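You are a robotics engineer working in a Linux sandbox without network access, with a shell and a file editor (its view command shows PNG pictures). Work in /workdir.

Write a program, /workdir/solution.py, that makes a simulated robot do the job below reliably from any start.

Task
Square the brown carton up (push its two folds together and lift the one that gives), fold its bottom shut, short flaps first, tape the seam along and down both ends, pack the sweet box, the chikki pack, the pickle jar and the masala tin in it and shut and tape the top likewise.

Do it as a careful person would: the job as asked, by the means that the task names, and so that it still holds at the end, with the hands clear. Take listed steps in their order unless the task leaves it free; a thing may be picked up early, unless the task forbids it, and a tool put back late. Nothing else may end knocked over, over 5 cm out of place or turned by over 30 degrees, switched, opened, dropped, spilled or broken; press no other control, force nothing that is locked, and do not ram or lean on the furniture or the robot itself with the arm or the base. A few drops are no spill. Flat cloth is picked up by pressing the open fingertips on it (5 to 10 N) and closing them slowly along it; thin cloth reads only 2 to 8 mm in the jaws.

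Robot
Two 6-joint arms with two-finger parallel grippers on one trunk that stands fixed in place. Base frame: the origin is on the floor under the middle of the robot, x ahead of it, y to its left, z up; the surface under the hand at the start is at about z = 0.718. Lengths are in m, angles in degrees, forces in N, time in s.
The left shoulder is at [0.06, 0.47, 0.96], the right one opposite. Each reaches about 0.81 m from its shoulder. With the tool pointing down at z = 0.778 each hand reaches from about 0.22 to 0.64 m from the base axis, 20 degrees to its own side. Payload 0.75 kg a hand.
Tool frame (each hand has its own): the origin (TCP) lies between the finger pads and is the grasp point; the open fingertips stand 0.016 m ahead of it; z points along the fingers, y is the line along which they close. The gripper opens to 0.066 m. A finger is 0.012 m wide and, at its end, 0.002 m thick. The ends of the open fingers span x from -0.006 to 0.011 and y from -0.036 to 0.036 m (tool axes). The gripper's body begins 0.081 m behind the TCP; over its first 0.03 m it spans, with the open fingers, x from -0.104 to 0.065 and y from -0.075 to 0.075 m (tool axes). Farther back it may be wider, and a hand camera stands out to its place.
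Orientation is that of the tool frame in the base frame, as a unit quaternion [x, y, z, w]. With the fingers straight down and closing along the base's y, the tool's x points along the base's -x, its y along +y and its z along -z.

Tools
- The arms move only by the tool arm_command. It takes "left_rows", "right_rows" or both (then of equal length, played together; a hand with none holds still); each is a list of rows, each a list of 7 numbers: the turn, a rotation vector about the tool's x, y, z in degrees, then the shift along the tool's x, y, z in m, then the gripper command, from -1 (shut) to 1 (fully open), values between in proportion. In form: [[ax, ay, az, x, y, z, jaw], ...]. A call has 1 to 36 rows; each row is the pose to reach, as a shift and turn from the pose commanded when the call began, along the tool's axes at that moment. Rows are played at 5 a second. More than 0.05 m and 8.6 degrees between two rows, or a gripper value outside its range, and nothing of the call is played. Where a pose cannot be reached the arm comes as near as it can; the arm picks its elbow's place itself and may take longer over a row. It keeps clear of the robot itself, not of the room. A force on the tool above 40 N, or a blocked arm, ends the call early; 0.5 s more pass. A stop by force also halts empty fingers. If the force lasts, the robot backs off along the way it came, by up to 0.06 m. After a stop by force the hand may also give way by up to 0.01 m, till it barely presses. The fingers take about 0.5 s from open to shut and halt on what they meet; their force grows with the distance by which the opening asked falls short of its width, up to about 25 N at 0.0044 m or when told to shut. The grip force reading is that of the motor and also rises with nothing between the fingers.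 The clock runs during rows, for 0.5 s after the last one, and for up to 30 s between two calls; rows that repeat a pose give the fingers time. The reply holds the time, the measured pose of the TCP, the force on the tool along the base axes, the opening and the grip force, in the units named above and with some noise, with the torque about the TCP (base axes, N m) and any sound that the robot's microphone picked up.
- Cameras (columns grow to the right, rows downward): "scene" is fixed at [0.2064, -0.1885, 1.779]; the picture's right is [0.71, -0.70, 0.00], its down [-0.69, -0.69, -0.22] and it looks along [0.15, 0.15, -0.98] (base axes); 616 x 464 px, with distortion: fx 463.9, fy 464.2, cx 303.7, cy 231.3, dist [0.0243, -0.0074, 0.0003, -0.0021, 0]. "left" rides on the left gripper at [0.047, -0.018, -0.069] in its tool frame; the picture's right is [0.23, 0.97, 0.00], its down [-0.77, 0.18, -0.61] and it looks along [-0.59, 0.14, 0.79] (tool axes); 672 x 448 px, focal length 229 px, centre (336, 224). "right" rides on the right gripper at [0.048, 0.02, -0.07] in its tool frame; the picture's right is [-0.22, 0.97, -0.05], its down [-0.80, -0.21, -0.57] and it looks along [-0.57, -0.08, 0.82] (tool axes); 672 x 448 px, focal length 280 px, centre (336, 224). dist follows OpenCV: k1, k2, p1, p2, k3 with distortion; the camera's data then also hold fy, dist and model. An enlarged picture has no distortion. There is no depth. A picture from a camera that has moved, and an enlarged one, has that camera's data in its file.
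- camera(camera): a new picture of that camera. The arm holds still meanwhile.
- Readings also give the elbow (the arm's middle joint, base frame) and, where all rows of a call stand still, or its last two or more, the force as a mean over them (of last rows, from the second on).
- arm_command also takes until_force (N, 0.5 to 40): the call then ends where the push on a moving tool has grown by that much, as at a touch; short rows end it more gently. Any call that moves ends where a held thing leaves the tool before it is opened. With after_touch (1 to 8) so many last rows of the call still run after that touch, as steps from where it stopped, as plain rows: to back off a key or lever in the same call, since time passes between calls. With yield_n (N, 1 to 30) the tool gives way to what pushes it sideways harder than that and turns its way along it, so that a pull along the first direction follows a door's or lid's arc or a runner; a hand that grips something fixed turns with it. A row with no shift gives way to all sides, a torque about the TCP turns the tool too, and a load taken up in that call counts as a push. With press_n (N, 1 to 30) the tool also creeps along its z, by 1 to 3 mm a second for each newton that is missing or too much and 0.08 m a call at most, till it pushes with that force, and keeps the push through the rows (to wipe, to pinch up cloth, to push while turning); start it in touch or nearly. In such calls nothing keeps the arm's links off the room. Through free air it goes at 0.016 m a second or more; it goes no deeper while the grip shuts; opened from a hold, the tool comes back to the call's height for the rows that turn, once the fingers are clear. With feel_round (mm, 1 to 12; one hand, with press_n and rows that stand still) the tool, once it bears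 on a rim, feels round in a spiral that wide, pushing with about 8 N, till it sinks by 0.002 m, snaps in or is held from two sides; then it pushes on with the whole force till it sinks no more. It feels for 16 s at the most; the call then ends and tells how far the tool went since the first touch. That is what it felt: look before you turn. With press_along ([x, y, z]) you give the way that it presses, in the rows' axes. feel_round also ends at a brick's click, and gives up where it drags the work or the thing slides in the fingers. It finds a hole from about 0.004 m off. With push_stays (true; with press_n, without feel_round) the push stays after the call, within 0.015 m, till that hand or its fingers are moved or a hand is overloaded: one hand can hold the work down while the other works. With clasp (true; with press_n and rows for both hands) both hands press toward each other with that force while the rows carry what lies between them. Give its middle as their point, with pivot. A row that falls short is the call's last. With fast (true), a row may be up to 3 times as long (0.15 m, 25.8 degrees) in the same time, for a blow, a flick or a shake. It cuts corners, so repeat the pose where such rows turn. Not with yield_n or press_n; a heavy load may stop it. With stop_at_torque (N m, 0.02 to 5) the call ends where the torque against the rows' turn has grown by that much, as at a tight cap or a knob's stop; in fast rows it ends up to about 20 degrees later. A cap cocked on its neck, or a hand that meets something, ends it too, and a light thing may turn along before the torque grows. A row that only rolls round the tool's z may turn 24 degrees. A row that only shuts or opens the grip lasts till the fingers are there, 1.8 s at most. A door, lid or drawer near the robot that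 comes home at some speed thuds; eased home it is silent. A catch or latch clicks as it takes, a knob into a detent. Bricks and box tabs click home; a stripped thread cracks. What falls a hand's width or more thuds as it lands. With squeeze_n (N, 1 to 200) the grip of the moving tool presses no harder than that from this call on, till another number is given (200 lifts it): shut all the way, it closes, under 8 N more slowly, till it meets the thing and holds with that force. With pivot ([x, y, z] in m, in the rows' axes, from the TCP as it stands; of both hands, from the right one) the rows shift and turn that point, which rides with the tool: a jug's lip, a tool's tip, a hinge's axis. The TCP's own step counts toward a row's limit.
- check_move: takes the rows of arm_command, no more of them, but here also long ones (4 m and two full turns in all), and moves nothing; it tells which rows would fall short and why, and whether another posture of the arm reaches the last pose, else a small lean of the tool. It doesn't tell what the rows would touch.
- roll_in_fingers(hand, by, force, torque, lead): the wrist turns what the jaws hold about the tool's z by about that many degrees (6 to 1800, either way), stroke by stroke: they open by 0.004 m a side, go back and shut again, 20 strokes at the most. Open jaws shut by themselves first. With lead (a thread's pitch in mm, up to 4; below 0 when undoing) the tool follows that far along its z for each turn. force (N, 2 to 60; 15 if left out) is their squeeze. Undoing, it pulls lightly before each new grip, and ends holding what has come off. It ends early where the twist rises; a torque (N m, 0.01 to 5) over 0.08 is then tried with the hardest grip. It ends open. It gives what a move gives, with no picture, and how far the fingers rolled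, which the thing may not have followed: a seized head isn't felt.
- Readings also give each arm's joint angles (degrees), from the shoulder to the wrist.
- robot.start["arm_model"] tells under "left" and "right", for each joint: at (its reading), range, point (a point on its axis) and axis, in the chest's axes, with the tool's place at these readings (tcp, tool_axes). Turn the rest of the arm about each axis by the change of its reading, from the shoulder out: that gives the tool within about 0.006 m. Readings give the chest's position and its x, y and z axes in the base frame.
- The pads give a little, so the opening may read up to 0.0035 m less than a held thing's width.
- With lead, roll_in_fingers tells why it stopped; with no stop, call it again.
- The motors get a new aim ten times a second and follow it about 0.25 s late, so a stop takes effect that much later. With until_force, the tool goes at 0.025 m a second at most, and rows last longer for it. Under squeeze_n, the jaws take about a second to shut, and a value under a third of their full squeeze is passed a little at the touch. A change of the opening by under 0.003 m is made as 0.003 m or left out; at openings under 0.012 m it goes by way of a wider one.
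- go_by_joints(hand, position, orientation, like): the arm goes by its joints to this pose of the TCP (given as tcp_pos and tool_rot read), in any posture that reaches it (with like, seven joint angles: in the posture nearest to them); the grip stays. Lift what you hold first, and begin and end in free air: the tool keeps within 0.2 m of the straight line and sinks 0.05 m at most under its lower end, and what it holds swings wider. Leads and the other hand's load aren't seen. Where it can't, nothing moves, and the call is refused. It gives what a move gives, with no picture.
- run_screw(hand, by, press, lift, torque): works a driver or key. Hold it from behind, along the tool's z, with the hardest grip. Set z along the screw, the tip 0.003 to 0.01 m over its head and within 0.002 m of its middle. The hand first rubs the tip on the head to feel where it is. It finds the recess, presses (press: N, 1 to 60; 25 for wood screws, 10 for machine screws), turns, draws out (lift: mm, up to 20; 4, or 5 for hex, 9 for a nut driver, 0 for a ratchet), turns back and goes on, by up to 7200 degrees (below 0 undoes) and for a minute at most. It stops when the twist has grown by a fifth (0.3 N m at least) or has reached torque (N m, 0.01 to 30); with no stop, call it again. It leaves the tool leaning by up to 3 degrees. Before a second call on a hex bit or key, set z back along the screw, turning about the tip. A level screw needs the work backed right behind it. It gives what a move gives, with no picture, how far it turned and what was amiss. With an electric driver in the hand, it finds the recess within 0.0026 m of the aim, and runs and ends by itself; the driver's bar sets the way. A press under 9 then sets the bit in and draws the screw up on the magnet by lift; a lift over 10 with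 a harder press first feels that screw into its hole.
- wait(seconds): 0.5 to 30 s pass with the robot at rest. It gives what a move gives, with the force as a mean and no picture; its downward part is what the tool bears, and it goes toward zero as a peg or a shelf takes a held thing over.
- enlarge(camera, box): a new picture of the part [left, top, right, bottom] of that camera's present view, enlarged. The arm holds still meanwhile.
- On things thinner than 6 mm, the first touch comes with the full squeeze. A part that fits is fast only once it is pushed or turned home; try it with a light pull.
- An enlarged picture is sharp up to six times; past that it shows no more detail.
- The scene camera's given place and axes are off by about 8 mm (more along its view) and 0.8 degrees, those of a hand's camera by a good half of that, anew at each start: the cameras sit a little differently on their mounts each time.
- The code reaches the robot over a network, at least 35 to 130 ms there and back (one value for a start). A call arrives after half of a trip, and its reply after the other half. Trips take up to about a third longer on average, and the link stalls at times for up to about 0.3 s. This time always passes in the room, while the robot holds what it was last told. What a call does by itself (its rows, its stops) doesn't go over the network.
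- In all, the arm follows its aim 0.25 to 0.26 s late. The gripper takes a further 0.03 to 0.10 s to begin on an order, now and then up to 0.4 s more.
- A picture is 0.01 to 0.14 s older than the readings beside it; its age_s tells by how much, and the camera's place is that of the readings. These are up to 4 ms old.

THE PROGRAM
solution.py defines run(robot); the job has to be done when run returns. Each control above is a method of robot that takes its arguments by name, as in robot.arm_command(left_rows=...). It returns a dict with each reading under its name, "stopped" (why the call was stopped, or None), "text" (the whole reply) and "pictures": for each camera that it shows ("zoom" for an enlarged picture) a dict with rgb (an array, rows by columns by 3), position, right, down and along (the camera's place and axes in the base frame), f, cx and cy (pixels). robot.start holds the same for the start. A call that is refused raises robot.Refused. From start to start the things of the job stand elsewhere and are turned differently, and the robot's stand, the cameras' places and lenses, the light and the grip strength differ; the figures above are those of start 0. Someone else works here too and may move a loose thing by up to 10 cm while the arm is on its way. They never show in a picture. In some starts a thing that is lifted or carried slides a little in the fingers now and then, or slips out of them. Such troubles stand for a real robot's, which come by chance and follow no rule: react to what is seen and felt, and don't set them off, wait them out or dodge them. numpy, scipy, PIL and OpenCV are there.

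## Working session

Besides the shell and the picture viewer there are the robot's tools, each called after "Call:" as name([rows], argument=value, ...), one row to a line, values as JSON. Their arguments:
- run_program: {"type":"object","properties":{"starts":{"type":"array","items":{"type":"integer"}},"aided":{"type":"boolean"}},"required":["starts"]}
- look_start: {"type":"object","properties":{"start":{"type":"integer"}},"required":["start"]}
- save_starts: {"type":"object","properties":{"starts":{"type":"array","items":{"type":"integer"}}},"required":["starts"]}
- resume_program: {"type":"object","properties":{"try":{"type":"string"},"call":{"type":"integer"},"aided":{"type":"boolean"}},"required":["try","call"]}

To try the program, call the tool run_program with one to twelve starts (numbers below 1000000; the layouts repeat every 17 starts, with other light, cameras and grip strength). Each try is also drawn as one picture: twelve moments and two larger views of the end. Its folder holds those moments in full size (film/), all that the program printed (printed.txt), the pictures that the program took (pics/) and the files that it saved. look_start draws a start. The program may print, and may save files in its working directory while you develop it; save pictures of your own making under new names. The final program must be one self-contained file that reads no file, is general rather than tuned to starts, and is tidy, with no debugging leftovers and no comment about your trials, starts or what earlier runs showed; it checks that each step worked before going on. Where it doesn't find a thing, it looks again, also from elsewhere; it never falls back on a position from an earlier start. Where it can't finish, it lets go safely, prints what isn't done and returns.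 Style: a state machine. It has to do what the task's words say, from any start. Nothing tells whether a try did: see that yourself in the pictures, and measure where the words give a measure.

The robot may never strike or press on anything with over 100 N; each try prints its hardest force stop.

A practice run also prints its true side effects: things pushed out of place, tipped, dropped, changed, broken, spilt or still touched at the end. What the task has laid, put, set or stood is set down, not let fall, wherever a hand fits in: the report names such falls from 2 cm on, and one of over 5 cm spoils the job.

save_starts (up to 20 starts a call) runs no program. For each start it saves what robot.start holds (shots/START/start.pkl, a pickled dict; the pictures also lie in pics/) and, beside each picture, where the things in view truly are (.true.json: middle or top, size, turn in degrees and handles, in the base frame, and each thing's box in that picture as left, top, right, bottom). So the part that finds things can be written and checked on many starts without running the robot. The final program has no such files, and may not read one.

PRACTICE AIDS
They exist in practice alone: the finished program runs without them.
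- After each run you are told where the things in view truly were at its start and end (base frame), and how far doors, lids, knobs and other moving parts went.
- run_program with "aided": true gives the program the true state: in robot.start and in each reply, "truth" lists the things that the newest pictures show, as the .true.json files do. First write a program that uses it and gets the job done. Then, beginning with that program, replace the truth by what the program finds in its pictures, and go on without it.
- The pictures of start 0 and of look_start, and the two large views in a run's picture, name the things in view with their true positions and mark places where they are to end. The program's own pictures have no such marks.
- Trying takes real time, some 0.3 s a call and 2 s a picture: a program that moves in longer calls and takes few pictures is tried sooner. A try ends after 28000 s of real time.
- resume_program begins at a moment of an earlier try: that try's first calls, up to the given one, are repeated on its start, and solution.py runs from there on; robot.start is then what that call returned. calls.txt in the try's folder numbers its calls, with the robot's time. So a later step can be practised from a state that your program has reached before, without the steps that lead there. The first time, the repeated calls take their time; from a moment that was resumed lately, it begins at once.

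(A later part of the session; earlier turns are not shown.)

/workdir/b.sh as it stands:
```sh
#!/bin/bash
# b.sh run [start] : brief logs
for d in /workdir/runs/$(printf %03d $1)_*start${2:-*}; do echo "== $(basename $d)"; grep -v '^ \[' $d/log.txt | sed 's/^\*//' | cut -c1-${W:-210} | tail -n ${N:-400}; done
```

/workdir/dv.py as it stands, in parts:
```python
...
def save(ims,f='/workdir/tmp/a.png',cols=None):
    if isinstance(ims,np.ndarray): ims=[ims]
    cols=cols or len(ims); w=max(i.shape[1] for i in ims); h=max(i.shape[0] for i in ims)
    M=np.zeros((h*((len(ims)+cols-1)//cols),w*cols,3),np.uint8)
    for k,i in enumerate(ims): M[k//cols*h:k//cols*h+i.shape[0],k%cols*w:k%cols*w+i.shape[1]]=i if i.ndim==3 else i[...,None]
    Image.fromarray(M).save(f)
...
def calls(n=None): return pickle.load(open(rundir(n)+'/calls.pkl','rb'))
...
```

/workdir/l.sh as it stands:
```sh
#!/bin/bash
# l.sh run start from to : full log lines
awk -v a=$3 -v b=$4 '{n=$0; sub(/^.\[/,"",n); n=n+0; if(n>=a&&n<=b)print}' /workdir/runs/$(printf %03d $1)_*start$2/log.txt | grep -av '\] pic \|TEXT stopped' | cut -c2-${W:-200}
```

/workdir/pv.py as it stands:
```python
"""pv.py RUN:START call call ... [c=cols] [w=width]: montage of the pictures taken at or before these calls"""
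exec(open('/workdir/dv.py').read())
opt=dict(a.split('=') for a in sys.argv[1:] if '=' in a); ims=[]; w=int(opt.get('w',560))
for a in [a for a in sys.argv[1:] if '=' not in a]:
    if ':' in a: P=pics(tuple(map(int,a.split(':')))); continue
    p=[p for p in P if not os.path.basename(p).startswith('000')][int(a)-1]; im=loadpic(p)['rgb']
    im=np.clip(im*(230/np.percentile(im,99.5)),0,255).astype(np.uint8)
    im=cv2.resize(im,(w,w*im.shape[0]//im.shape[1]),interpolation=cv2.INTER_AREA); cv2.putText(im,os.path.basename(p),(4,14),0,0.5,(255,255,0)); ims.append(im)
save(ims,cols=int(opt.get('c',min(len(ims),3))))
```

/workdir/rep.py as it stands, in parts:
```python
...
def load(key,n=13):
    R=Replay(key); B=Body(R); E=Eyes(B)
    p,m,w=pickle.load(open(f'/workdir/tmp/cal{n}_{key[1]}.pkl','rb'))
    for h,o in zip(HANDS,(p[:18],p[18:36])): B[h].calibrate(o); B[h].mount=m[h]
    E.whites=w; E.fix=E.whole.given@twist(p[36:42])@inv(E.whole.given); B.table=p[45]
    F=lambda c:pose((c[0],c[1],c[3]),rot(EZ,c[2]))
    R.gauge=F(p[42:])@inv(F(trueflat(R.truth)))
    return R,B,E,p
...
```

Call:
run_program(starts=[257,236,248,111,306,312,320,310,309,311,313,317], aided=true)

```text
start 257: the program ran to its end; ended at 1435 s after 828 calls; force stops 0; side effects: none; picture: runs/077_start257/film.png
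truly, at the start (base frame, m): brown carton middle [0.467, -0.07, 0.713], turned -84.0 degrees; sweet box middle [0.398, 0.142, 0.728], turned 170.0 degrees; brown carton inside top [0.418, -0.075, 0.79], turned -84.0 degrees; chikki pack middle [0.403, 0.253, 0.725], turned 167.0 degrees; pickle jar middle [0.271, 0.347, 0.74], turned 69.0 degrees; masala tin middle [0.287, 0.13, 0.734], turned -77.0 degrees; brown carton left bottom flap middle [0.374, -0.044, 0.719], turned to 0.0 degrees (shut 90.0, open 0.0); brown carton front bottom flap middle [0.374, -0.079, 0.713], turned to 0.0 degrees (shut 90.0, open 0.0); brown carton back bottom flap middle [0.388, -0.229, 0.722], turned to 0.0 degrees (shut 90.0, open 0.0); brown carton left wall middle [0.464, -0.035, 0.719], turned to 2.0 degrees (shut 90.0, open 0.0); brown carton right bottom flap middle [0.395, -0.263, 0.716], turned to -0.0 degrees (shut 90.0, open 0.0); brown carton back wall middle [0.482, -0.22, 0.722], turned to 178.0 degrees (shut 90.0, open 0.0); brown carton right wall middle [0.485, -0.255, 0.716], turned to 2.0 degrees (shut 90.0, open 0.0); brown carton left top flap middle [0.553, -0.027, 0.719], turned to 0.0 degrees (shut 90.0, open 0.0); brown carton front top flap middle [0.561, -0.061, 0.713], turned to 0.0 degrees (shut 90.0, open 0.0); brown carton back top flap middle [0.575, -0.21, 0.722], turned to 0.0 degrees (shut 90.0, open 0.0)
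truly, at the end (base frame, m): brown carton middle [0.38, -0.148, 0.769], turned 158.0 degrees; red tape gun middle [0.5, -0.438, 0.74], turned 9.0 degrees
truly, parts that move: brown carton left bottom flap turns from 90 (shut) to 0 (open) degrees: 0 at the start, 0 to 172 on the way, 89.7 at the end; brown carton front bottom flap turns from 90 (shut) to 0 (open) degrees: 0 at the start, -6 to 90.5 on the way, 90 at the end; brown carton back bottom flap turns from 90 (shut) to 0 (open) degrees: 0 at the start, -6.1 to 90.5 on the way, 90.1 at the end; brown carton left wall turns from 90 (shut) to 0 (open) degrees: 2 at the start, 2 to 135 on the way, 87.5 at the end; brown carton right bottom flap turns from 90 (shut) to 0 (open) degrees: -0 at the start, -0 to 172 on the way, 90.9 at the end; brown carton back wall turns from 90 (shut) to 0 (open) degrees: 178 at the start, 45 to 178 on the way, 92.5 at the end; brown carton right wall turns from 90 (shut) to 0 (open) degrees: 2 at the start, 2 to 135 on the way, 87.5 at the end; brown carton left top flap turns from 90 (shut) to 0 (open) degrees: 0 at the start, 0 to 172 on the way, 102.1 at the end

start 236: the program ran to its end; ended at 1326 s after 723 calls; force stops 0; side effects: none; picture: runs/077_start236/film.png
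truly, at the start (base frame, m): brown carton middle [0.335, -0.193, 0.727], turned -95.0 degrees; sweet box middle [0.401, 0.081, 0.744], turned -108.0 degrees; brown carton inside top [0.286, -0.189, 0.804], turned -95.0 degrees; chikki pack middle [0.55, 0.261, 0.74], turned -111.0 degrees; pickle jar middle [0.592, 0.032, 0.756], turned 100.0 degrees; masala tin middle [0.318, 0.06, 0.747], turned 114.0 degrees; brown carton left wall middle [0.339, -0.158, 0.734], turned to 2.0 degrees (shut 90.0, open 0.0); brown carton back top flap middle [0.416, -0.351, 0.736], turned to 0.0 degrees (shut 90.0, open 0.0); brown carton left bottom flap middle [0.249, -0.15, 0.734], turned to 0.0 degrees (shut 90.0, open 0.0); brown carton back wall middle [0.322, -0.342, 0.736], turned to 178.0 degrees (shut 90.0, open 0.0); brown carton left top flap middle [0.428, -0.166, 0.734], turned to 0.0 degrees (shut 90.0, open 0.0); brown carton front top flap middle [0.429, -0.201, 0.727], turned to 0.0 degrees (shut 90.0, open 0.0); brown carton front bottom flap middle [0.242, -0.185, 0.727], turned to 0.0 degrees (shut 90.0, open 0.0); brown carton back bottom flap middle [0.229, -0.334, 0.736], turned to 0.0 degrees (shut 90.0, open 0.0); red tape gun middle [0.44, -0.599, 0.754], turned 42.0 degrees; leaflet middle [0.778, -0.271, 0.858], turned -87.0 degrees
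truly, at the end (base frame, m): brown carton middle [0.378, -0.143, 0.783], turned 160.0 degrees; red tape gun middle [0.442, -0.6, 0.754], turned 42.0 degrees
truly, parts that move: brown carton left wall turns from 90 (shut) to 0 (open) degrees: 2 at the start, 2 to 135 on the way, 87.4 at the end; brown carton back top flap turns from 90 (shut) to 0 (open) degrees: 0 at the start, -152.2 to 90.7 on the way, 90.6 at the end; brown carton left bottom flap turns from 90 (shut) to 0 (open) degrees: 0 at the start, 0 to 172 on the way, 89.7 at the end; brown carton back wall turns from 90 (shut) to 0 (open) degrees: 178 at the start, 45 to 178 on the way, 92.6 at the end; brown carton left top flap turns from 90 (shut) to 0 (open) degrees: 0 at the start, -0.7 to 172 on the way, 102.4 at the end; brown carton front top flap turns from 90 (shut) to 0 (open) degrees: 0 at the start, -148.7 to 90.6 on the way, 90.5 at the end; brown carton front bottom flap turns from 90 (shut) to 0 (open) degrees: 0 at the start, -5.8 to 90.5 on the way, 90 at the end; brown carton back bottom flap turns from 90 (shut) to 0 (open) degrees: 0 at the start, -5.5 to 90.5 on the way, 90.1 at the end

start 248: the program ran to its end; ended at 1439 s after 836 calls; force stops 0; side effects: none; picture: runs/077_start248/film.png
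truly, at the start (base frame, m): sweet box middle [0.659, 0.233, 0.744], turned 91.0 degrees; brown carton inside top [0.474, -0.138, 0.804], turned -139.0 degrees; chikki pack middle [0.377, 0.261, 0.74], turned -86.0 degrees; pickle jar middle [0.558, 0.279, 0.754], turned -74.0 degrees; masala tin middle [0.445, 0.036, 0.747], turned -119.0 degrees; brown carton back bottom flap middle [0.332, -0.203, 0.736], turned to 0.0 degrees (shut 90.0, open 0.0); brown carton back wall middle [0.393, -0.274, 0.736], turned to 178.0 degrees (shut 90.0, open 0.0); brown carton front bottom flap middle [0.445, -0.105, 0.727], turned to 0.0 degrees (shut 90.0, open 0.0); brown carton left bottom flap middle [0.474, -0.085, 0.734], turned to 0.0 degrees (shut 90.0, open 0.0); brown carton left wall middle [0.533, -0.153, 0.734], turned to 2.0 degrees (shut 90.0, open 0.0); brown carton back top flap middle [0.454, -0.345, 0.736], turned to 0.0 degrees (shut 90.0, open 0.0); brown carton front top flap middle [0.568, -0.247, 0.727], turned to 0.0 degrees (shut 90.0, open 0.0); brown carton left top flap middle [0.592, -0.221, 0.734], turned to 0.0 degrees (shut 90.0, open 0.0); red tape gun middle [0.421, -0.465, 0.754], turned -15.0 degrees
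truly, at the end (base frame, m): brown carton middle [0.383, -0.152, 0.783], turned 159.0 degrees; red tape gun middle [0.421, -0.468, 0.754], turned -15.0 degrees
truly, parts that move: brown carton back bottom flap turns from 90 (shut) to 0 (open) degrees: 0 at the start, -6 to 90.5 on the way, 90.1 at the end; brown carton back wall turns from 90 (shut) to 0 (open) degrees: 178 at the start, 45 to 178 on the way, 92.4 at the end; brown carton front bottom flap turns from 90 (shut) to 0 (open) degrees: 0 at the start, -6.5 to 90.5 on the way, 90.1 at the end; brown carton left bottom flap turns from 90 (shut) to 0 (open) degrees: 0 at the start, 0 to 172 on the way, 89.8 at the end; brown carton left wall turns from 90 (shut) to 0 (open) degrees: 2 at the start, 2 to 135 on the way, 87.6 at the end; brown carton back top flap turns from 90 (shut) to 0 (open) degrees: 0 at the start, -152.3 to 90.7 on the way, 90.6 at the end; brown carton front top flap turns from 90 (shut) to 0 (open) degrees: 0 at the start, -149.3 to 90.6 on the way, 90.5 at the end; brown carton left top flap turns from 90 (shut) to 0 (open) degrees: 0 at the start, 0 to 172 on the way, 101.9 at the end

start 111: the program ran to its end; ended at 1349 s after 803 calls; force stops 0; side effects: none; picture: runs/077_start111/film.png
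truly, at the start (base frame, m): brown carton middle [0.404, -0.128, 0.723], turned -53.0 degrees; sweet box middle [0.448, 0.233, 0.741], turned 128.0 degrees; brown carton inside top [0.364, -0.158, 0.8], turned -53.0 degrees; chikki pack middle [0.581, 0.071, 0.737], turned -64.0 degrees; pickle jar middle [0.313, 0.077, 0.748], turned 162.0 degrees; masala tin middle [0.342, 0.239, 0.746], turned -35.0 degrees; brown carton left wall middle [0.382, -0.1, 0.73], turned to 2.0 degrees (shut 90.0, open 0.0); brown carton left bottom flap middle [0.311, -0.155, 0.73], turned to 0.0 degrees (shut 90.0, open 0.0); brown carton front bottom flap middle [0.329, -0.185, 0.723], turned to 0.0 degrees (shut 90.0, open 0.0); brown carton back wall middle [0.494, -0.248, 0.733], turned to 178.0 degrees (shut 90.0, open 0.0); brown carton back bottom flap middle [0.419, -0.305, 0.733], turned to 0.0 degrees (shut 90.0, open 0.0); brown carton left top flap middle [0.454, -0.046, 0.73], turned to 0.0 degrees (shut 90.0, open 0.0); brown carton front top flap middle [0.478, -0.072, 0.723], turned to 0.0 degrees (shut 90.0, open 0.0); brown carton right bottom flap middle [0.444, -0.33, 0.726], turned to -0.0 degrees (shut 90.0, open 0.0); brown carton back top flap middle [0.569, -0.191, 0.733], turned to 0.0 degrees (shut 90.0, open 0.0); red tape gun middle [0.356, -0.467, 0.751], turned -58.0 degrees
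truly, at the end (base frame, m): brown carton middle [0.382, -0.149, 0.779], turned 160.0 degrees; brown carton front top flap middle [0.395, -0.114, 0.834], turned to 90.5 degrees (shut 90.0, open 0.0); brown carton right top flap middle [0.336, -0.049, 0.823], turned to 102.1 degrees (shut 90.0, open 0.0); brown carton back top flap middle [0.416, -0.039, 0.834], turned to 90.6 degrees (shut 90.0, open 0.0); brown carton left top flap middle [0.475, -0.104, 0.823], turned to 102.1 degrees (shut 90.0, open 0.0); brown carton right wall middle [0.3, -0.037, 0.779], turned to 87.5 degrees (shut 90.0, open 0.0)
truly, parts that move: brown carton left wall turns from 90 (shut) to 0 (open) degrees: 2 at the start, 2 to 135 on the way, 87.4 at the end; brown carton left bottom flap turns from 90 (shut) to 0 (open) degrees: 0 at the start, 0 to 172 on the way, 89.9 at the end; brown carton front bottom flap turns from 90 (shut) to 0 (open) degrees: 0 at the start, -6.5 to 90.5 on the way, 90 at the end; brown carton back wall turns from 90 (shut) to 0 (open) degrees: 178 at the start, 45 to 178 on the way, 92.5 at the end; brown carton back bottom flap turns from 90 (shut) to 0 (open) degrees: 0 at the start, -7.3 to 90.5 on the way, 90.1 at the end; brown carton left top flap turns from 90 (shut) to 0 (open) degrees: 0 at the start, -0.6 to 172 on the way, 102.1 at the end; brown carton front top flap turns from 90 (shut) to 0 (open) degrees: 0 at the start, -147.1 to 90.6 on the way, 90.5 at the end; brown carton right bottom flap turns from 90 (shut) to 0 (open) degrees: -0 at the start, -0 to 172 on the way, 89.8 at the end

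start 306: the program ran to its end; ended at 1464 s after 829 calls; force stops 0; side effects: none; picture: runs/077_start306/film.png
truly, at the start (base frame, m): brown carton middle [0.401, -0.123, 0.72], turned -69.0 degrees; sweet box middle [0.518, 0.155, 0.736], turned -78.0 degrees; brown carton inside top [0.354, -0.14, 0.797], turned -69.0 degrees; chikki pack middle [0.378, 0.119, 0.732], turned -90.0 degrees; pickle jar middle [0.363, 0.25, 0.749], turned 76.0 degrees; masala tin middle [0.449, 0.25, 0.742], turned -1.0 degrees; brown carton left wall middle [0.388, -0.09, 0.727], turned to 2.0 degrees (shut 90.0, open 0.0); brown carton left bottom flap middle [0.304, -0.121, 0.727], turned to 0.0 degrees (shut 90.0, open 0.0); brown carton front bottom flap middle [0.313, -0.156, 0.72], turned to 0.0 degrees (shut 90.0, open 0.0); brown carton back wall middle [0.453, -0.263, 0.729], turned to 178.0 degrees (shut 90.0, open 0.0); brown carton back bottom flap middle [0.366, -0.296, 0.729], turned to 0.0 degrees (shut 90.0, open 0.0); brown carton left top flap middle [0.473, -0.058, 0.727], turned to 0.0 degrees (shut 90.0, open 0.0); brown carton front top flap middle [0.489, -0.09, 0.72], turned to 0.0 degrees (shut 90.0, open 0.0); brown carton back top flap middle [0.541, -0.23, 0.729], turned to 0.0 degrees (shut 90.0, open 0.0); leaflet middle [0.738, -0.296, 0.851], turned -105.0 degrees
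truly, at the end (base frame, m): brown carton middle [0.377, -0.16, 0.776], turned 159.0 degrees; red tape gun middle [0.399, -0.636, 0.747], turned -60.0 degrees
truly, parts that move: brown carton left wall turns from 90 (shut) to 0 (open) degrees: 2 at the start, 2 to 135 on the way, 87.4 at the end; brown carton left bottom flap turns from 90 (shut) to 0 (open) degrees: 0 at the start, 0 to 172 on the way, 89.8 at the end; brown carton front bottom flap turns from 90 (shut) to 0 (open) degrees: 0 at the start, -6.8 to 90.5 on the way, 90.1 at the end; brown carton back wall turns from 90 (shut) to 0 (open) degrees: 178 at the start, 45 to 178 on the way, 92.6 at the end; brown carton back bottom flap turns from 90 (shut) to 0 (open) degrees: 0 at the start, -7.6 to 90.5 on the way, 90.1 at the end; brown carton left top flap turns from 90 (shut) to 0 (open) degrees: 0 at the start, -0.1 to 172 on the way, 102.2 at the end; brown carton front top flap turns from 90 (shut) to 0 (open) degrees: 0 at the start, -150.5 to 90.7 on the way, 90.6 at the end; brown carton back top flap turns from 90 (shut) to 0 (open) degrees: 0 at the start, -151.1 to 90.7 on the way, 90.6 at the end

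start 312: the program ran to its end; ended at 1290 s after 745 calls; force stops 0; side effects: none; picture: runs/077_start312/film.png
truly, at the start (base frame, m): brown carton middle [0.367, -0.234, 0.715], turned -87.0 degrees; sweet box middle [0.343, 0.214, 0.732], turned 165.0 degrees; brown carton inside top [0.317, -0.236, 0.792], turned -87.0 degrees; chikki pack middle [0.452, -0.001, 0.729], turned -155.0 degrees; pickle jar middle [0.335, 0.06, 0.744], turned 174.0 degrees; masala tin middle [0.316, -0.046, 0.738], turned 146.0 degrees; brown carton back wall middle [0.375, -0.383, 0.724], turned to 178.0 degrees (shut 90.0, open 0.0); brown carton back bottom flap middle [0.281, -0.389, 0.724], turned to 0.0 degrees (shut 90.0, open 0.0); brown carton back top flap middle [0.469, -0.378, 0.724], turned to 0.0 degrees (shut 90.0, open 0.0); brown carton front bottom flap middle [0.273, -0.239, 0.715], turned to 0.0 degrees (shut 90.0, open 0.0); brown carton left wall middle [0.365, -0.199, 0.722], turned to 2.0 degrees (shut 90.0, open 0.0); brown carton front top flap middle [0.46, -0.228, 0.715], turned to 0.0 degrees (shut 90.0, open 0.0); brown carton left bottom flap middle [0.275, -0.204, 0.722], turned to 0.0 degrees (shut 90.0, open 0.0); brown carton left top flap middle [0.454, -0.194, 0.722], turned to 0.0 degrees (shut 90.0, open 0.0); leaflet middle [0.686, -0.353, 0.846], turned -100.0 degrees; red tape gun middle [0.32, -0.668, 0.742], turned 67.0 degrees
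truly, at the end (base frame, m): brown carton middle [0.382, -0.145, 0.771], turned 160.0 degrees; red tape gun middle [0.319, -0.669, 0.742], turned 68.0 degrees
truly, parts that move: brown carton back wall turns from 90 (shut) to 0 (open) degrees: 178 at the start, 45 to 178 on the way, 92.5 at the end; brown carton back bottom flap turns from 90 (shut) to 0 (open) degrees: 0 at the start, -8.8 to 90.5 on the way, 90.1 at the end; brown carton back top flap turns from 90 (shut) to 0 (open) degrees: 0 at the start, -149.1 to 90.7 on the way, 90.6 at the end; brown carton front bottom flap turns from 90 (shut) to 0 (open) degrees: 0 at the start, -7.4 to 90.5 on the way, 90.1 at the end; brown carton left wall turns from 90 (shut) to 0 (open) degrees: 2 at the start, 2 to 135 on the way, 87.5 at the end; brown carton front top flap turns from 90 (shut) to 0 (open) degrees: 0 at the start, -149.8 to 90.6 on the way, 90.6 at the end; brown carton left bottom flap turns from 90 (shut) to 0 (open) degrees: 0 at the start, 0 to 172 on the way, 89.7 at the end; brown carton left top flap turns from 90 (shut) to 0 (open) degrees: 0 at the start, 0 to 172 on the way, 102.2 at the end

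start 320: the program ran to its end; ended at 1429 s after 805 calls; force stops 0; side effects: none; picture: runs/077_start320/film.png
truly, at the start (base frame, m): brown carton middle [0.339, -0.194, 0.722], turned -103.0 degrees; sweet box middle [0.593, 0.152, 0.739], turned 66.0 degrees; brown carton inside top [0.29, -0.183, 0.799], turned -103.0 degrees; chikki pack middle [0.435, 0.111, 0.734], turned -143.0 degrees; pickle jar middle [0.603, -0.162, 0.75], turned 111.0 degrees; masala tin middle [0.501, -0.078, 0.744], turned 128.0 degrees; brown carton back top flap middle [0.396, -0.362, 0.731], turned to 0.0 degrees (shut 90.0, open 0.0); brown carton front top flap middle [0.43, -0.216, 0.722], turned to 0.0 degrees (shut 90.0, open 0.0); brown carton back wall middle [0.304, -0.34, 0.731], turned to 178.0 degrees (shut 90.0, open 0.0); brown carton left top flap middle [0.434, -0.181, 0.729], turned to 0.0 degrees (shut 90.0, open 0.0); brown carton left wall middle [0.347, -0.16, 0.729], turned to 2.0 degrees (shut 90.0, open 0.0); brown carton left bottom flap middle [0.259, -0.14, 0.729], turned to 0.0 degrees (shut 90.0, open 0.0); brown carton back bottom flap middle [0.213, -0.319, 0.731], turned to 0.0 degrees (shut 90.0, open 0.0); brown carton front bottom flap middle [0.247, -0.173, 0.722], turned to 0.0 degrees (shut 90.0, open 0.0); leaflet middle [0.815, -0.273, 0.853], turned -92.0 degrees; red tape gun middle [0.422, -0.675, 0.75], turned 60.0 degrees
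truly, at the end (base frame, m): brown carton middle [0.376, -0.152, 0.778], turned 159.0 degrees; red tape gun middle [0.427, -0.674, 0.75], turned 62.0 degrees
truly, parts that move: brown carton back top flap turns from 90 (shut) to 0 (open) degrees: 0 at the start, -152.6 to 90.7 on the way, 90.6 at the end; brown carton front top flap turns from 90 (shut) to 0 (open) degrees: 0 at the start, -147.8 to 90.6 on the way, 90.5 at the end; brown carton back wall turns from 90 (shut) to 0 (open) degrees: 178 at the start, 45 to 178 on the way, 92.6 at the end; brown carton left top flap turns from 90 (shut) to 0 (open) degrees: 0 at the start, -0.9 to 172 on the way, 102.2 at the end; brown carton left wall turns from 90 (shut) to 0 (open) degrees: 2 at the start, 2 to 135 on the way, 87.4 at the end; brown carton left bottom flap turns from 90 (shut) to 0 (open) degrees: 0 at the start, 0 to 172 on the way, 89.7 at the end; brown carton back bottom flap turns from 90 (shut) to 0 (open) degrees: 0 at the start, -6.4 to 90.5 on the way, 90.1 at the end; brown carton front bottom flap turns from 90 (shut) to 0 (open) degrees: 0 at the start, -5.6 to 90.5 on the way, 90.1 at the end

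start 310: the program ran to its end; ended at 1335 s after 753 calls; force stops 0; side effects: none; picture: runs/077_start310/film.png
truly, at the start (base frame, m): brown carton middle [0.377, -0.106, 0.727], turned -77.0 degrees; sweet box middle [0.362, 0.311, 0.744], turned 5.0 degrees; brown carton inside top [0.329, -0.117, 0.804], turned -77.0 degrees; chikki pack middle [0.6, 0.039, 0.74], turned -174.0 degrees; pickle jar middle [0.492, 0.088, 0.753], turned -27.0 degrees; masala tin middle [0.369, 0.166, 0.748], turned 18.0 degrees; brown carton back wall middle [0.412, -0.252, 0.737], turned to 178.0 degrees (shut 90.0, open 0.0); brown carton left wall middle [0.369, -0.072, 0.734], turned to 2.0 degrees (shut 90.0, open 0.0); brown carton front bottom flap middle [0.286, -0.128, 0.727], turned to 0.0 degrees (shut 90.0, open 0.0); brown carton back bottom flap middle [0.321, -0.273, 0.737], turned to 0.0 degrees (shut 90.0, open 0.0); brown carton left bottom flap middle [0.282, -0.093, 0.734], turned to 0.0 degrees (shut 90.0, open 0.0); brown carton front top flap middle [0.469, -0.084, 0.727], turned to 0.0 degrees (shut 90.0, open 0.0); brown carton back top flap middle [0.503, -0.23, 0.737], turned to 0.0 degrees (shut 90.0, open 0.0); brown carton left top flap middle [0.457, -0.051, 0.734], turned to 0.0 degrees (shut 90.0, open 0.0); red tape gun middle [0.398, -0.477, 0.755], turned 2.0 degrees
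truly, at the end (base frame, m): brown carton middle [0.376, -0.15, 0.783], turned 159.0 degrees; red tape gun middle [0.401, -0.478, 0.755], turned 3.0 degrees
truly, parts that move: brown carton back wall turns from 90 (shut) to 0 (open) degrees: 178 at the start, 45 to 178 on the way, 92.6 at the end; brown carton left wall turns from 90 (shut) to 0 (open) degrees: 2 at the start, 2 to 135 on the way, 87.4 at the end; brown carton front bottom flap turns from 90 (shut) to 0 (open) degrees: 0 at the start, -6.1 to 90.5 on the way, 90.2 at the end; brown carton back bottom flap turns from 90 (shut) to 0 (open) degrees: 0 at the start, -6.4 to 90.5 on the way, 90.2 at the end; brown carton left bottom flap turns from 90 (shut) to 0 (open) degrees: 0 at the start, 0 to 172 on the way, 89.9 at the end; brown carton front top flap turns from 90 (shut) to 0 (open) degrees: 0 at the start, -150.9 to 90.6 on the way, 90.5 at the end; brown carton back top flap turns from 90 (shut) to 0 (open) degrees: 0 at the start, -151 to 90.6 on the way, 90.6 at the end; brown carton left top flap turns from 90 (shut) to 0 (open) degrees: 0 at the start, -2.4 to 172 on the way, 101.9 at the end

start 309: the program ran to its end; ended at 1381 s after 767 calls; force stops 0; side effects: none; picture: runs/077_start309/film.png
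truly, at the start (base frame, m): brown carton middle [0.3, -0.236, 0.719], turned -107.0 degrees; sweet box middle [0.39, 0.087, 0.735], turned 22.0 degrees; brown carton inside top [0.253, -0.221, 0.796], turned -107.0 degrees; chikki pack middle [0.502, 0.004, 0.73], turned -170.0 degrees; pickle jar middle [0.365, 0.273, 0.746], turned 153.0 degrees; masala tin middle [0.415, -0.011, 0.741], turned 92.0 degrees; brown carton front top flap middle [0.389, -0.264, 0.719], turned to 0.0 degrees (shut 90.0, open 0.0); brown carton left top flap middle [0.396, -0.229, 0.726], turned to 0.0 degrees (shut 90.0, open 0.0); brown carton back top flap middle [0.345, -0.407, 0.728], turned to 0.0 degrees (shut 90.0, open 0.0); brown carton left wall middle [0.31, -0.202, 0.726], turned to 2.0 degrees (shut 90.0, open 0.0); brown carton back wall middle [0.255, -0.379, 0.728], turned to 178.0 degrees (shut 90.0, open 0.0); leaflet middle [0.7, -0.212, 0.85], turned -100.0 degrees; red tape gun middle [0.34, -0.58, 0.746], turned 1.0 degrees; brown carton left bottom flap middle [0.224, -0.176, 0.726], turned to 0.0 degrees (shut 90.0, open 0.0); brown carton front bottom flap middle [0.21, -0.208, 0.719], turned to 0.0 degrees (shut 90.0, open 0.0); brown carton back bottom flap middle [0.166, -0.351, 0.728], turned to 0.0 degrees (shut 90.0, open 0.0)
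truly, at the end (base frame, m): brown carton middle [0.394, -0.153, 0.775], turned 160.0 degrees; red tape gun middle [0.34, -0.582, 0.746], turned 2.0 degrees
truly, parts that move: brown carton front top flap turns from 90 (shut) to 0 (open) degrees: 0 at the start, -149.7 to 90.6 on the way, 90.5 at the end; brown carton left top flap turns from 90 (shut) to 0 (open) degrees: 0 at the start, -1.3 to 172 on the way, 102.1 at the end; brown carton back top flap turns from 90 (shut) to 0 (open) degrees: 0 at the start, -151.6 to 90.6 on the way, 90.6 at the end; brown carton left wall turns from 90 (shut) to 0 (open) degrees: 2 at the start, 2 to 135 on the way, 87.4 at the end; brown carton back wall turns from 90 (shut) to 0 (open) degrees: 178 at the start, 45 to 178 on the way, 92.6 at the end; brown carton left bottom flap turns from 90 (shut) to 0 (open) degrees: 0 at the start, 0 to 172 on the way, 89.9 at the end; brown carton front bottom flap turns from 90 (shut) to 0 (open) degrees: 0 at the start, -6.5 to 90.5 on the way, 90.2 at the end; brown carton back bottom flap turns from 90 (shut) to 0 (open) degrees: 0 at the start, -6.8 to 90.5 on the way, 90.2 at the end

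start 311: the program ran to its end; ended at 1342 s after 810 calls; force stops 0; side effects: none; picture: runs/077_start311/film.png
truly, at the start (base frame, m): brown carton middle [0.377, -0.126, 0.717], turned -77.0 degrees; sweet box middle [0.444, 0.126, 0.733], turned 107.0 degrees; brown carton inside top [0.329, -0.137, 0.793], turned -77.0 degrees; chikki pack middle [0.574, 0.098, 0.729], turned 116.0 degrees; pickle jar middle [0.302, 0.115, 0.745], turned 120.0 degrees; masala tin middle [0.286, 0.281, 0.737], turned -172.0 degrees; brown carton left bottom flap middle [0.282, -0.111, 0.723], turned to 0.0 degrees (shut 90.0, open 0.0); brown carton front bottom flap middle [0.286, -0.146, 0.717], turned to 0.0 degrees (shut 90.0, open 0.0); brown carton left wall middle [0.37, -0.092, 0.723], turned to 2.0 degrees (shut 90.0, open 0.0); brown carton back bottom flap middle [0.319, -0.293, 0.726], turned to 0.0 degrees (shut 90.0, open 0.0); brown carton back wall middle [0.41, -0.272, 0.726], turned to 178.0 degrees (shut 90.0, open 0.0); brown carton left top flap middle [0.458, -0.072, 0.723], turned to 0.0 degrees (shut 90.0, open 0.0); brown carton front top flap middle [0.469, -0.105, 0.717], turned to 0.0 degrees (shut 90.0, open 0.0); brown carton back top flap middle [0.502, -0.252, 0.726], turned to 0.0 degrees (shut 90.0, open 0.0)
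truly, at the end (base frame, m): brown carton middle [0.384, -0.152, 0.772], turned 160.0 degrees
truly, parts that move: brown carton left bottom flap turns from 90 (shut) to 0 (open) degrees: 0 at the start, 0 to 172 on the way, 89.7 at the end; brown carton front bottom flap turns from 90 (shut) to 0 (open) degrees: 0 at the start, -5.5 to 90.5 on the way, 90 at the end; brown carton left wall turns from 90 (shut) to 0 (open) degrees: 2 at the start, 2 to 135 on the way, 87.4 at the end; brown carton back bottom flap turns from 90 (shut) to 0 (open) degrees: 0 at the start, -6.5 to 90.5 on the way, 90.1 at the end; brown carton back wall turns from 90 (shut) to 0 (open) degrees: 178 at the start, 45 to 178 on the way, 92.6 at the end; brown carton left top flap turns from 90 (shut) to 0 (open) degrees: 0 at the start, -1.1 to 172 on the way, 102 at the end; brown carton front top flap turns from 90 (shut) to 0 (open) degrees: 0 at the start, -156 to 90.7 on the way, 90.6 at the end; brown carton back top flap turns from 90 (shut) to 0 (open) degrees: 0 at the start, -147.5 to 90.7 on the way, 90.6 at the end

start 313: the program ran to its end; ended at 1296 s after 755 calls; force stops 0; side effects: none; picture: runs/077_start313/film.png
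truly, at the start (base frame, m): brown carton middle [0.349, -0.116, 0.714], turned -117.0 degrees; sweet box middle [0.434, 0.293, 0.729], turned -114.0 degrees; brown carton inside top [0.305, -0.093, 0.791], turned -117.0 degrees; chikki pack middle [0.531, 0.052, 0.727], turned 132.0 degrees; pickle jar middle [0.368, 0.134, 0.74], turned -144.0 degrees; masala tin middle [0.331, 0.326, 0.734], turned -161.0 degrees; brown carton left top flap middle [0.446, -0.125, 0.72], turned to 0.0 degrees (shut 90.0, open 0.0); brown carton left wall middle [0.365, -0.085, 0.72], turned to 2.0 degrees (shut 90.0, open 0.0); brown carton front top flap middle [0.433, -0.158, 0.714], turned to 0.0 degrees (shut 90.0, open 0.0); brown carton back top flap middle [0.365, -0.292, 0.723], turned to 0.0 degrees (shut 90.0, open 0.0); brown carton back wall middle [0.281, -0.249, 0.723], turned to 178.0 degrees (shut 90.0, open 0.0); brown carton left bottom flap middle [0.285, -0.044, 0.72], turned to 0.0 degrees (shut 90.0, open 0.0); brown carton front bottom flap middle [0.266, -0.073, 0.714], turned to 0.0 degrees (shut 90.0, open 0.0); brown carton back bottom flap middle [0.198, -0.207, 0.723], turned to 0.0 degrees (shut 90.0, open 0.0); leaflet middle [0.694, -0.318, 0.845], turned -93.0 degrees
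truly, at the end (base frame, m): brown carton middle [0.381, -0.148, 0.77], turned 159.0 degrees; red tape gun middle [0.287, -0.529, 0.741], turned -76.0 degrees
truly, parts that move: brown carton left top flap turns from 90 (shut) to 0 (open) degrees: 0 at the start, -2.1 to 172 on the way, 102.1 at the end; brown carton left wall turns from 90 (shut) to 0 (open) degrees: 2 at the start, 2 to 135 on the way, 87.4 at the end; brown carton front top flap turns from 90 (shut) to 0 (open) degrees: 0 at the start, -149.4 to 90.6 on the way, 90.5 at the end; brown carton back top flap turns from 90 (shut) to 0 (open) degrees: 0 at the start, -152.9 to 90.7 on the way, 90.6 at the end; brown carton back wall turns from 90 (shut) to 0 (open) degrees: 178 at the start, 45 to 178 on the way, 92.6 at the end; brown carton left bottom flap turns from 90 (shut) to 0 (open) degrees: 0 at the start, 0 to 172 on the way, 89.7 at the end; brown carton front bottom flap turns from 90 (shut) to 0 (open) degrees: 0 at the start, -5.7 to 90.7 on the way, 90.2 at the end; brown carton back bottom flap turns from 90 (shut) to 0 (open) degrees: 0 at the start, -6.6 to 90.7 on the way, 90.2 at the end

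start 317: the program ran to its end; ended at 1300 s after 723 calls; force stops 0; side effects: none; picture: runs/077_start317/film.png
truly, at the start (base frame, m): brown carton middle [0.346, -0.01, 0.728], turned -89.0 degrees; sweet box middle [0.388, 0.322, 0.746], turned 62.0 degrees; brown carton inside top [0.296, -0.011, 0.805], turned -89.0 degrees; chikki pack middle [0.499, 0.245, 0.741], turned 127.0 degrees; pickle jar middle [0.375, 0.133, 0.756], turned -8.0 degrees; masala tin middle [0.283, 0.173, 0.75], turned -103.0 degrees; brown carton left wall middle [0.345, 0.025, 0.735], turned to 2.0 degrees (shut 90.0, open 0.0); brown carton back wall middle [0.349, -0.16, 0.737], turned to 178.0 degrees (shut 90.0, open 0.0); brown carton left top flap middle [0.435, 0.027, 0.735], turned to 0.0 degrees (shut 90.0, open 0.0); brown carton front top flap middle [0.44, -0.008, 0.728], turned to 0.0 degrees (shut 90.0, open 0.0); brown carton left bottom flap middle [0.255, 0.023, 0.735], turned to 0.0 degrees (shut 90.0, open 0.0); brown carton front bottom flap middle [0.252, -0.012, 0.728], turned to 0.0 degrees (shut 90.0, open 0.0); brown carton back top flap middle [0.443, -0.158, 0.737], turned to 0.0 degrees (shut 90.0, open 0.0); brown carton back bottom flap middle [0.255, -0.162, 0.737], turned to 0.0 degrees (shut 90.0, open 0.0)
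truly, at the end (base frame, m): brown carton middle [0.383, -0.147, 0.784], turned 160.0 degrees; brown carton front top flap middle [0.396, -0.112, 0.839], turned to 90.6 degrees (shut 90.0, open 0.0); brown carton right top flap middle [0.337, -0.047, 0.827], turned to 102.2 degrees (shut 90.0, open 0.0); brown carton back top flap middle [0.417, -0.037, 0.839], turned to 90.6 degrees (shut 90.0, open 0.0); brown carton right wall middle [0.302, -0.035, 0.784], turned to 87.4 degrees (shut 90.0, open 0.0); brown carton left top flap middle [0.476, -0.102, 0.827], turned to 102.2 degrees (shut 90.0, open 0.0); brown carton left wall middle [0.511, -0.113, 0.784], turned to 87.4 degrees (shut 90.0, open 0.0); brown carton back wall middle [0.43, -0.001, 0.784], turned to 92.6 degrees (shut 90.0, open 0.0)
truly, parts that move: brown carton left wall turns from 90 (shut) to 0 (open) degrees: 2 at the start, 2 to 135 on the way, 87.4 at the end; brown carton back wall turns from 90 (shut) to 0 (open) degrees: 178 at the start, 45 to 178 on the way, 92.6 at the end; brown carton left top flap turns from 90 (shut) to 0 (open) degrees: 0 at the start, -0.7 to 172 on the way, 102.2 at the end; brown carton front top flap turns from 90 (shut) to 0 (open) degrees: 0 at the start, -149.7 to 90.6 on the way, 90.6 at the end; brown carton left bottom flap turns from 90 (shut) to 0 (open) degrees: 0 at the start, 0 to 172 on the way, 89.7 at the end; brown carton front bottom flap turns from 90 (shut) to 0 (open) degrees: 0 at the start, -6 to 90.5 on the way, 90 at the end; brown carton back top flap turns from 90 (shut) to 0 (open) degrees: 0 at the start, -151.5 to 90.7 on the way, 90.6 at the end; brown carton back bottom flap turns from 90 (shut) to 0 (open) degrees: 0 at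 the start, -5.6 to 90.5 on the way, 90.1 at the end
```

```bash
cd /workdir && R=$(ls runs | tail -1 | cut -c1-3); echo $R; W=200 ./b.sh $((10#$R)) | grep -a '== 0\|!!\|undone\|Error'
```

```text
077
== 077_start111
[62] !! clear_table: the sweet box has been moved ['clear_table:1651', 'make_room:1643', 'move_aside:1432', 'take:1319', 'reach_for:1302', 'look:1293']
[803] undone 0
== 077_start236
[723] undone 0
== 077_start248
[469] !! pack: the chikki pack has been moved ['pack:2073', 'put_in:2088', 'take:1319', 'reach_for:1302', 'look:1293']
[836] undone 0
== 077_start257
[828] undone 0
== 077_start306
[384] !! tape: a move was stopped: stopped in row 3 (right hand): the arm was blocked; the commanded pose is now the measured one ['tape:1958', 'lay:1930', 'roll:1918', 'move:659', 'play:632']
[405] !! fold_longs: the left arm did not arrive ['fold_longs:1891', 'both:1571', 'approach:1560', 'travel:785']
[829] undone 0
== 077_start309
[767] undone 0
== 077_start310
[84] !! clear_table: the left hand cannot reach along its path ['clear_table:1651', 'make_room:1645', '<genexpr>:1645', 'move_aside:1433', 'set_down:1359', 'move:658']
[753] undone 0
== 077_start311
[59] !! clear_table: the sweet box has been moved ['clear_table:1651', 'make_room:1643', 'move_aside:1432', 'take:1319', 'reach_for:1302', 'look:1293']
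[69] !! clear_table: a move was stopped: stopped in row 2 (left hand): the held thing left the tool; the commanded pose is now the measured one ['clear_table:1651', 'make_room:1643', 'move_aside:1432'
[810] undone 0
== 077_start312
[81] !! clear_table: the chikki pack has been moved ['clear_table:1651', 'make_room:1645', '<genexpr>:1645', 'move_aside:1432', 'take:1319', 'reach_for:1302', 'look:1293']
[745] undone 0
== 077_start313
[755] undone 0
== 077_start317
[716] !! finish: there is no way to slide the tape gun ['finish:2105', 'slide_gun:1473']
[719] !! finish: there is no way to slide the tape gun ['finish:2105', 'slide_gun:1473']
[720] !! finish: there is no way to slide the tape gun ['finish:2105', 'slide_gun:1473']
[721] !! finish: there is no way to slide the tape gun ['finish:2105', 'slide_gun:1473']
[722] !! finish: there is no way to slide the tape gun ['finish:2105', 'slide_gun:1473']
[723] undone 1
== 077_start320
[805] undone 0
```

```bash
cd /workdir
W=215 ./l.sh 77 306 372 406 | sed 's/ LW=8.?\?//; s/ t90//' | grep -av 'HEARD rip' ; W=150 ./b.sh 77 306 | grep -a 'tape p\|snap\|HEARD'
```

```text
[372] roll R(125 4 290)e(-0 2 11)w22F(-0 3 9) C(355 -83 850) y-14 BBF=90 FBF=90 LBF=96 RBF=95 load(150 -25 297) y-16 t90
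[373] roll R(129 3 286)e(-1 2 9)w22F(-5 12 1) C(355 -83 850) y-14 BBF=90 FBF=90 LBF=96 RBF=95 load(153 -25 295) y-16 t90
[374]   held p96 tape gun s0.79 (-1 1 1) [-1.4 -2.9  0.4] err (2 1 1)
[375] roll R(129 3 287)e(0 3 10)w23F(-6 13 1) C(355 -83 850) y-14 BBF=90 FBF=90 LBF=96 RBF=95 load(154 -24 296) y-16 t90
[376] roll R(129 1 284)e(-0 1 6)w23F(-2 3 10) C(355 -84 850) y-14 BBF=90 FBF=90 LBF=96 RBF=95 load(154 -26 293) y-16 t90
[377] roll R(129 2 280)e(-0 1 3)w24F(-0 -0 10) C(355 -84 850) y-14 BBF=90 FBF=90 LBF=96 RBF=95 load(154 -25 291) y-17 t86
[378] roll R(129 2 280)e(-0 1 2)w24F(0 -1 9) C(355 -84 850) y-14 BBF=90 FBF=90 LBF=96 RBF=95 load(154 -25 291) y-17 t86
[379] roll R(143 -3 278)e(8 -2 1)w24F(-6 13 2) C(355 -84 850) y-14 BBF=90 FBF=90 LBF=96 RBF=95 load(167 -31 290) y-18 t85
[380] roll R(155 -5 286)e(9 -1 15)w24F(-5 10 10) C(355 -84 850) y-14 BBF=90 FBF=90 LBF=96 RBF=95 load(180 -33 296) y-17 t84
[381] roll R(157 -5 286)e(10 -1 15)w24F(-5 10 8) C(355 -84 850) y-14 BBF=90 FBF=90 LBF=96 RBF=95 load(182 -33 296) y-18 t84
[382] roll R(147 -1 283)e(6 1 11)w24F(4 -9 10) C(355 -84 850) y-14 BBF=90 FBF=90 LBF=96 RBF=95 load(172 -28 294) y-17 t82
[383]   held p97 tape gun s0.68 (-0 3 2) [-1.3 -4.9  9.1] err (2 2 2)
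[384] roll R(146 -1 285)e(0 -1 -0)w25F(0 -4 0) C(355 -82 850) y-14 BBF=90 BTF=3 FBF=90 LBF=96 RBF=95 load(172 -26 295) y-16 t83
[384] !! tape: a move was stopped: stopped in row 3 (right hand): the arm was blocked; the commanded pose is now the measured one ['tape:1958', 'lay:1930', 'roll:1918', 'move:659', 'play:632']
[386] let_go L(371 -42 201)e(1 -3 7)w66F(-0 -1 -8) C(355 -82 850) y-14 BBF=90 BTF=3 FBF=90 LBF=95 RBF=95 load(172 -26 295) y-16 t83
[387] let_go R(123 -16 328)e(1 -1 2)w22F(1 1 -13) C(355 -82 850) y-14 BBF=90 FBF=90 LBF=95 RBF=95 load(150 -45 330) y-14 t91
[388] let_go L(369 -39 275)e(-1 -1 32)w66F(-1 -1 -8) C(355 -82 850) y-14 BBF=90 FBF=90 LBF=95 RBF=95 load(150 -45 330) y-14 t91
[389] HEARD snap
[390] set_down R(371 -601 51)e(-4 6 -7)w22F(4 2 -0) C(355 -82 850) y-14 BBF=90 FBF=90 LBF=95 RBF=95 load(397 -623 70) y-68 t8
[391]   held p98 tape gun s0.76 (-3 2 -0) [ 0.5 -2.3 -0.6] err (2 -0 1)
[392] set_down R(371 -598 17)e(-5 7 -7)w22F(-5 -2 6) C(355 -82 850) y-14 BBF=90 FBF=90 LBF=95 RBF=95 load(401 -614 36) y-61 t1
[393] set_down R(373 -603 19)e(-3 1 -4)w22F(-4 2 -13) C(355 -82 850) y-14 BBF=90 FBF=90 LBF=95 RBF=95 load(403 -619 39) y-61 t0
[394] set_down R(376 -604 24)e(0 -0 -0)w22F(-1 1 -14) C(355 -82 850) y-14 BBF=90 FBF=90 LBF=95 RBF=95 load(406 -620 43) y-61 t1
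[395] set_down R(377 -604 10)e(1 0 2)w22F(-7 1 12) C(355 -82 850) y-14 BBF=90 FBF=90 LBF=95 RBF=95 load(407 -619 30) y-61 t1
[396] release R(377 -604 9)e(1 0 1)w66F(-6 -1 12) C(355 -82 850) y-14 BBF=90 FBF=90 LBF=95 RBF=95 
[397] set_down R(373 -601 72)e(-3 3 -6)w66F(8 2 -12) C(355 -82 850) y-14 BBF=90 FBF=90 LBF=95 RBF=95 
[397] #19 fold_longs t=710
[398] inspect L(238 269 357)e(-5 3 12)w66F(6 -7 6) C?(355 -82 850) y-14 BBF=90 FBF=90 LBF=95 RBF=95? 
[400] inspect R(235 -240 354)e(-0 -0 -3)w66F(3 1 -8) C(355 -82 850) y-14 BBF=90 FBF=90 LBF=95 RBF=95 
[401] inspect L(238 269 357)e(-5 3 12)w66F(6 -7 6) C(355 -82 850) y-14 BBF=90 FBF=90 LBF=95 RBF=95 
[404]   see12 p99 (357 -82) [-13  93  88  90  83  88   2   1   0   0] s0.92 err(1 0 0) max5 | BBF=90 FBF=90 LBF=95 RBF=95
[405] approach L(363 -68 267)e(2 -1 34)w66F(-12 12 0) C(355 -82 850) y-14 BBF=90 FBF=90 LBF=95 RBF=95 
[405] !! fold_longs: the left arm did not arrive ['fold_longs:1891', 'both:1571', 'approach:1560', 'travel:785']
[389] HEARD snap
[489] HEARD snap
[505]   tape p118 [ 98  97  98 101  99  99 102 100 102  99 100]
[507]   tape p121 [119 117 116]
[510]   tape p122 [26 26 26]
[804] HEARD snap
[821]   tape p190 [101 100 102 103 102 100 100 100  99  97  99]
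[823]   tape p193 [78 74 68]
[826]   tape p194 [29 28 32]
```

```bash
cd /workdir && W=100 ./l.sh 77 311 69 80 | grep -av 'spot\|HEARD' | head -9; echo; W=160 ./l.sh 77 306 318 372 | sed 's/ LW=8.?\?//; s/ t90//; s/BBF.*RBF=9.?\?//' | grep -av 'HEARD rip' | awk 'NR%3==0 || /#|see/' ; python3 - <<'E'
import pickle
C=pickle.load(open('/workdir/runs/077_start306/calls.pkl','rb'))
for i in (371,373,376,380,383,384,385,386):
    r=C[i-1][2]; print(i,C[i-1][0],r.get('right_joint angles'),r.get('left_joint angles'),r.get('left_tcp_pos'),r.get('left_wrist_force'))
E
```

```text
[69] take L(431 206 78)e(-1 -0 1)w36F(2 0 2) C?(393 -197 723) y-77 t0  load(430 207 18) y107 t0
[69] !! clear_table: a move was stopped: stopped in row 2 (left hand): the held thing left the tool
[71] release L(431 205 78)e(-0 -1 1)w66F(-1 -1 -7) C?(393 -197 723) y-77 t0  
[72] let_go L(431 205 78)e(-0 -1 1)w66F(0 1 -6) C?(393 -197 723) y-77 t0  
[72] #3 clear_table t=146
[72]   reach sweet box left (431 205) tilt 0
[73] reach_for L(431 205 78)e(-0 -1 1)w66F(-1 -0 -6) C?(393 -197 723) y-77 t0  
[75] reach_for L(439 177 110)e(-1 1 -0)w66F(-13 11 -0) C?(393 -197 723) y-77 t0  
[77] reach_for L(432 205 64)e(1 0 1)w66F(2 -3 6) C?(393 -197 723) y-77 t0  

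[320] take R(378 -605 37)e(-0 2 -3)w22F(8 1 -18) C(384 -92 850) y-17  load(407 -618 56) y-62 t1
[321] #18 tape t=603
[322] tape R(496 -106 410)e(0 -1 -5)w22F(5 5 -7) C(384 -92 850) y-17  load(513 -135 397) y-34 t83
[325]   held p90 tape gun s0.71 (2 2 3) [ 1.6 -6.5 -0.5] err (2 -0 -1)
[328] roll R(542 -115 310)e(1 0 -3)w22F(22 12 -0) C(384 -92 850) y-17  load(554 -140 287) y-22 t90
[331] roll R(523 -108 329)e(-8 5 -6)w22F(9 -1 -11) C(378 -92 850) y-15  load(536 -132 305) y0 t92
[334] roll R(507 -107 381)e(1 -1 -2)w22F(19 11 1) C(378 -92 850) y-15  load(525 -132 361) y-5 t93
[337]   held p92 tape gun s0.82 (0 2 2) [ 0.5 -3.6 -1.1] err (2 -0 -1)
[340] roll R(486 -99 378)e(1 1 0)w22F(-3 -2 -2) C(378 -92 850) y-15  load(502 -124 358) y-15 t90
[343] roll R(477 -102 361)e(11 -8 -10)w23F(15 5 2) C(378 -90 850) y-15  load(495 -128 343) y-15 t90
[346] roll R(447 -89 373)e(2 -0 -5)w22F(-0 1 -12) C(355 -84 850) y-14  load(463 -114 351) y-11 t91
[349] roll R(447 -86 372)e(2 3 -2)w22F(3 4 13) C(355 -83 850) y-14  load(462 -112 350) y-19 t90
[352]   held p94 tape gun s0.78 (-1 2 1) [ 0.7 -2.5 -1. ] err (2 -0 -1)
[355] roll R(445 -90 372)e(0 -1 -1)w22F(7 8 6) C(355 -83 850) y-14  load(461 -116 350) y-18 t90
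[358] tape L(370 -38 205)e(1 -0 -2)w66F(13 -13 -5) C(355 -83 850) y-14  load(439 -109 350) y-19 t89
[361]   held p95 tape gun s0.80 (-1 2 1) [ 0.7 -2.8 -1. ] err (3 1 -1)
[364] roll R(374 -69 371)e(2 -0 -2)w22F(10 10 8) C(355 -83 850) y-14  load(392 -95 351) y-18 t90
[367] roll R(303 -49 369)e(3 -1 -2)w22F(8 11 8) C(355 -83 850) y-14  load(322 -75 351) y-17 t90
[370] roll R(248 -34 376)e(0 -1 -4)w22F(2 1 -11) C(355 -83 850) y-14  load(269 -62 360) y-18 t89
371 arm_command [103.0, 6.0, 0.0, 104.1, -75.4, 66.4, 39.0] [43.1, 35.9, 0.0, 80.8, 69.2, 50.7, 78.3] [0.3849, -0.0325, 0.9277] [-8.2, 8.6, 15.5]
373 arm_command [107.2, 15.6, 0.0, 107.7, -87.6, 72.0, 47.1] [43.1, 35.9, 0.0, 80.8, 69.2, 50.7, 78.3] [0.3849, -0.0325, 0.9277] [-7.6, 8.0, 15.9]
376 arm_command [106.6, 14.5, 0.0, 107.9, -85.4, 70.0, 47.9] [43.1, 35.9, 0.0, 80.8, 69.2, 50.7, 78.3] [0.3849, -0.0325, 0.9276] [-7.8, 8.6, 15.0]
380 arm_command [102.5, 11.2, 0.0, 110.4, -84.7, 65.1, 47.1] [43.1, 35.9, 0.0, 80.8, 69.2, 50.7, 78.3] [0.3849, -0.0325, 0.9276] [-7.4, 7.9, 14.8]
383 camera None None None None
384 arm_command [103.6, 11.5, 0.0, 110.4, -85.6, 64.8, 48.4] [43.1, 35.8, 0.0, 80.8, 69.3, 50.7, 78.4] [0.3851, -0.0324, 0.9282] [0.2, 0.2, 0.6]
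385 wait [103.6, 11.5, 0.0, 110.4, -85.5, 64.8, 48.3] [43.1, 35.8, 0.0, 80.8, 69.3, 50.7, 78.4] [0.3851, -0.0325, 0.9283] [-1.3, 0.3, 0.9]
386 arm_command [103.6, 11.5, 0.0, 110.4, -85.5, 64.8, 48.2] [43.1, 35.5, 0.0, 80.5, 70.2, 50.8, 78.7] [0.3857, -0.0345, 0.9355] [-0.1, -0.6, -8.4]
```

```bash
cd /workdir && export OMP_NUM_THREADS=1 && python3 pv.py 77:306 96 97 118 >/dev/null; python3 -c "
from PIL import Image
im=Image.open('tmp/a.png'); im.thumbnail((1200,400)); im.save('tmp/a.png')"
```

```text
(no output)
```

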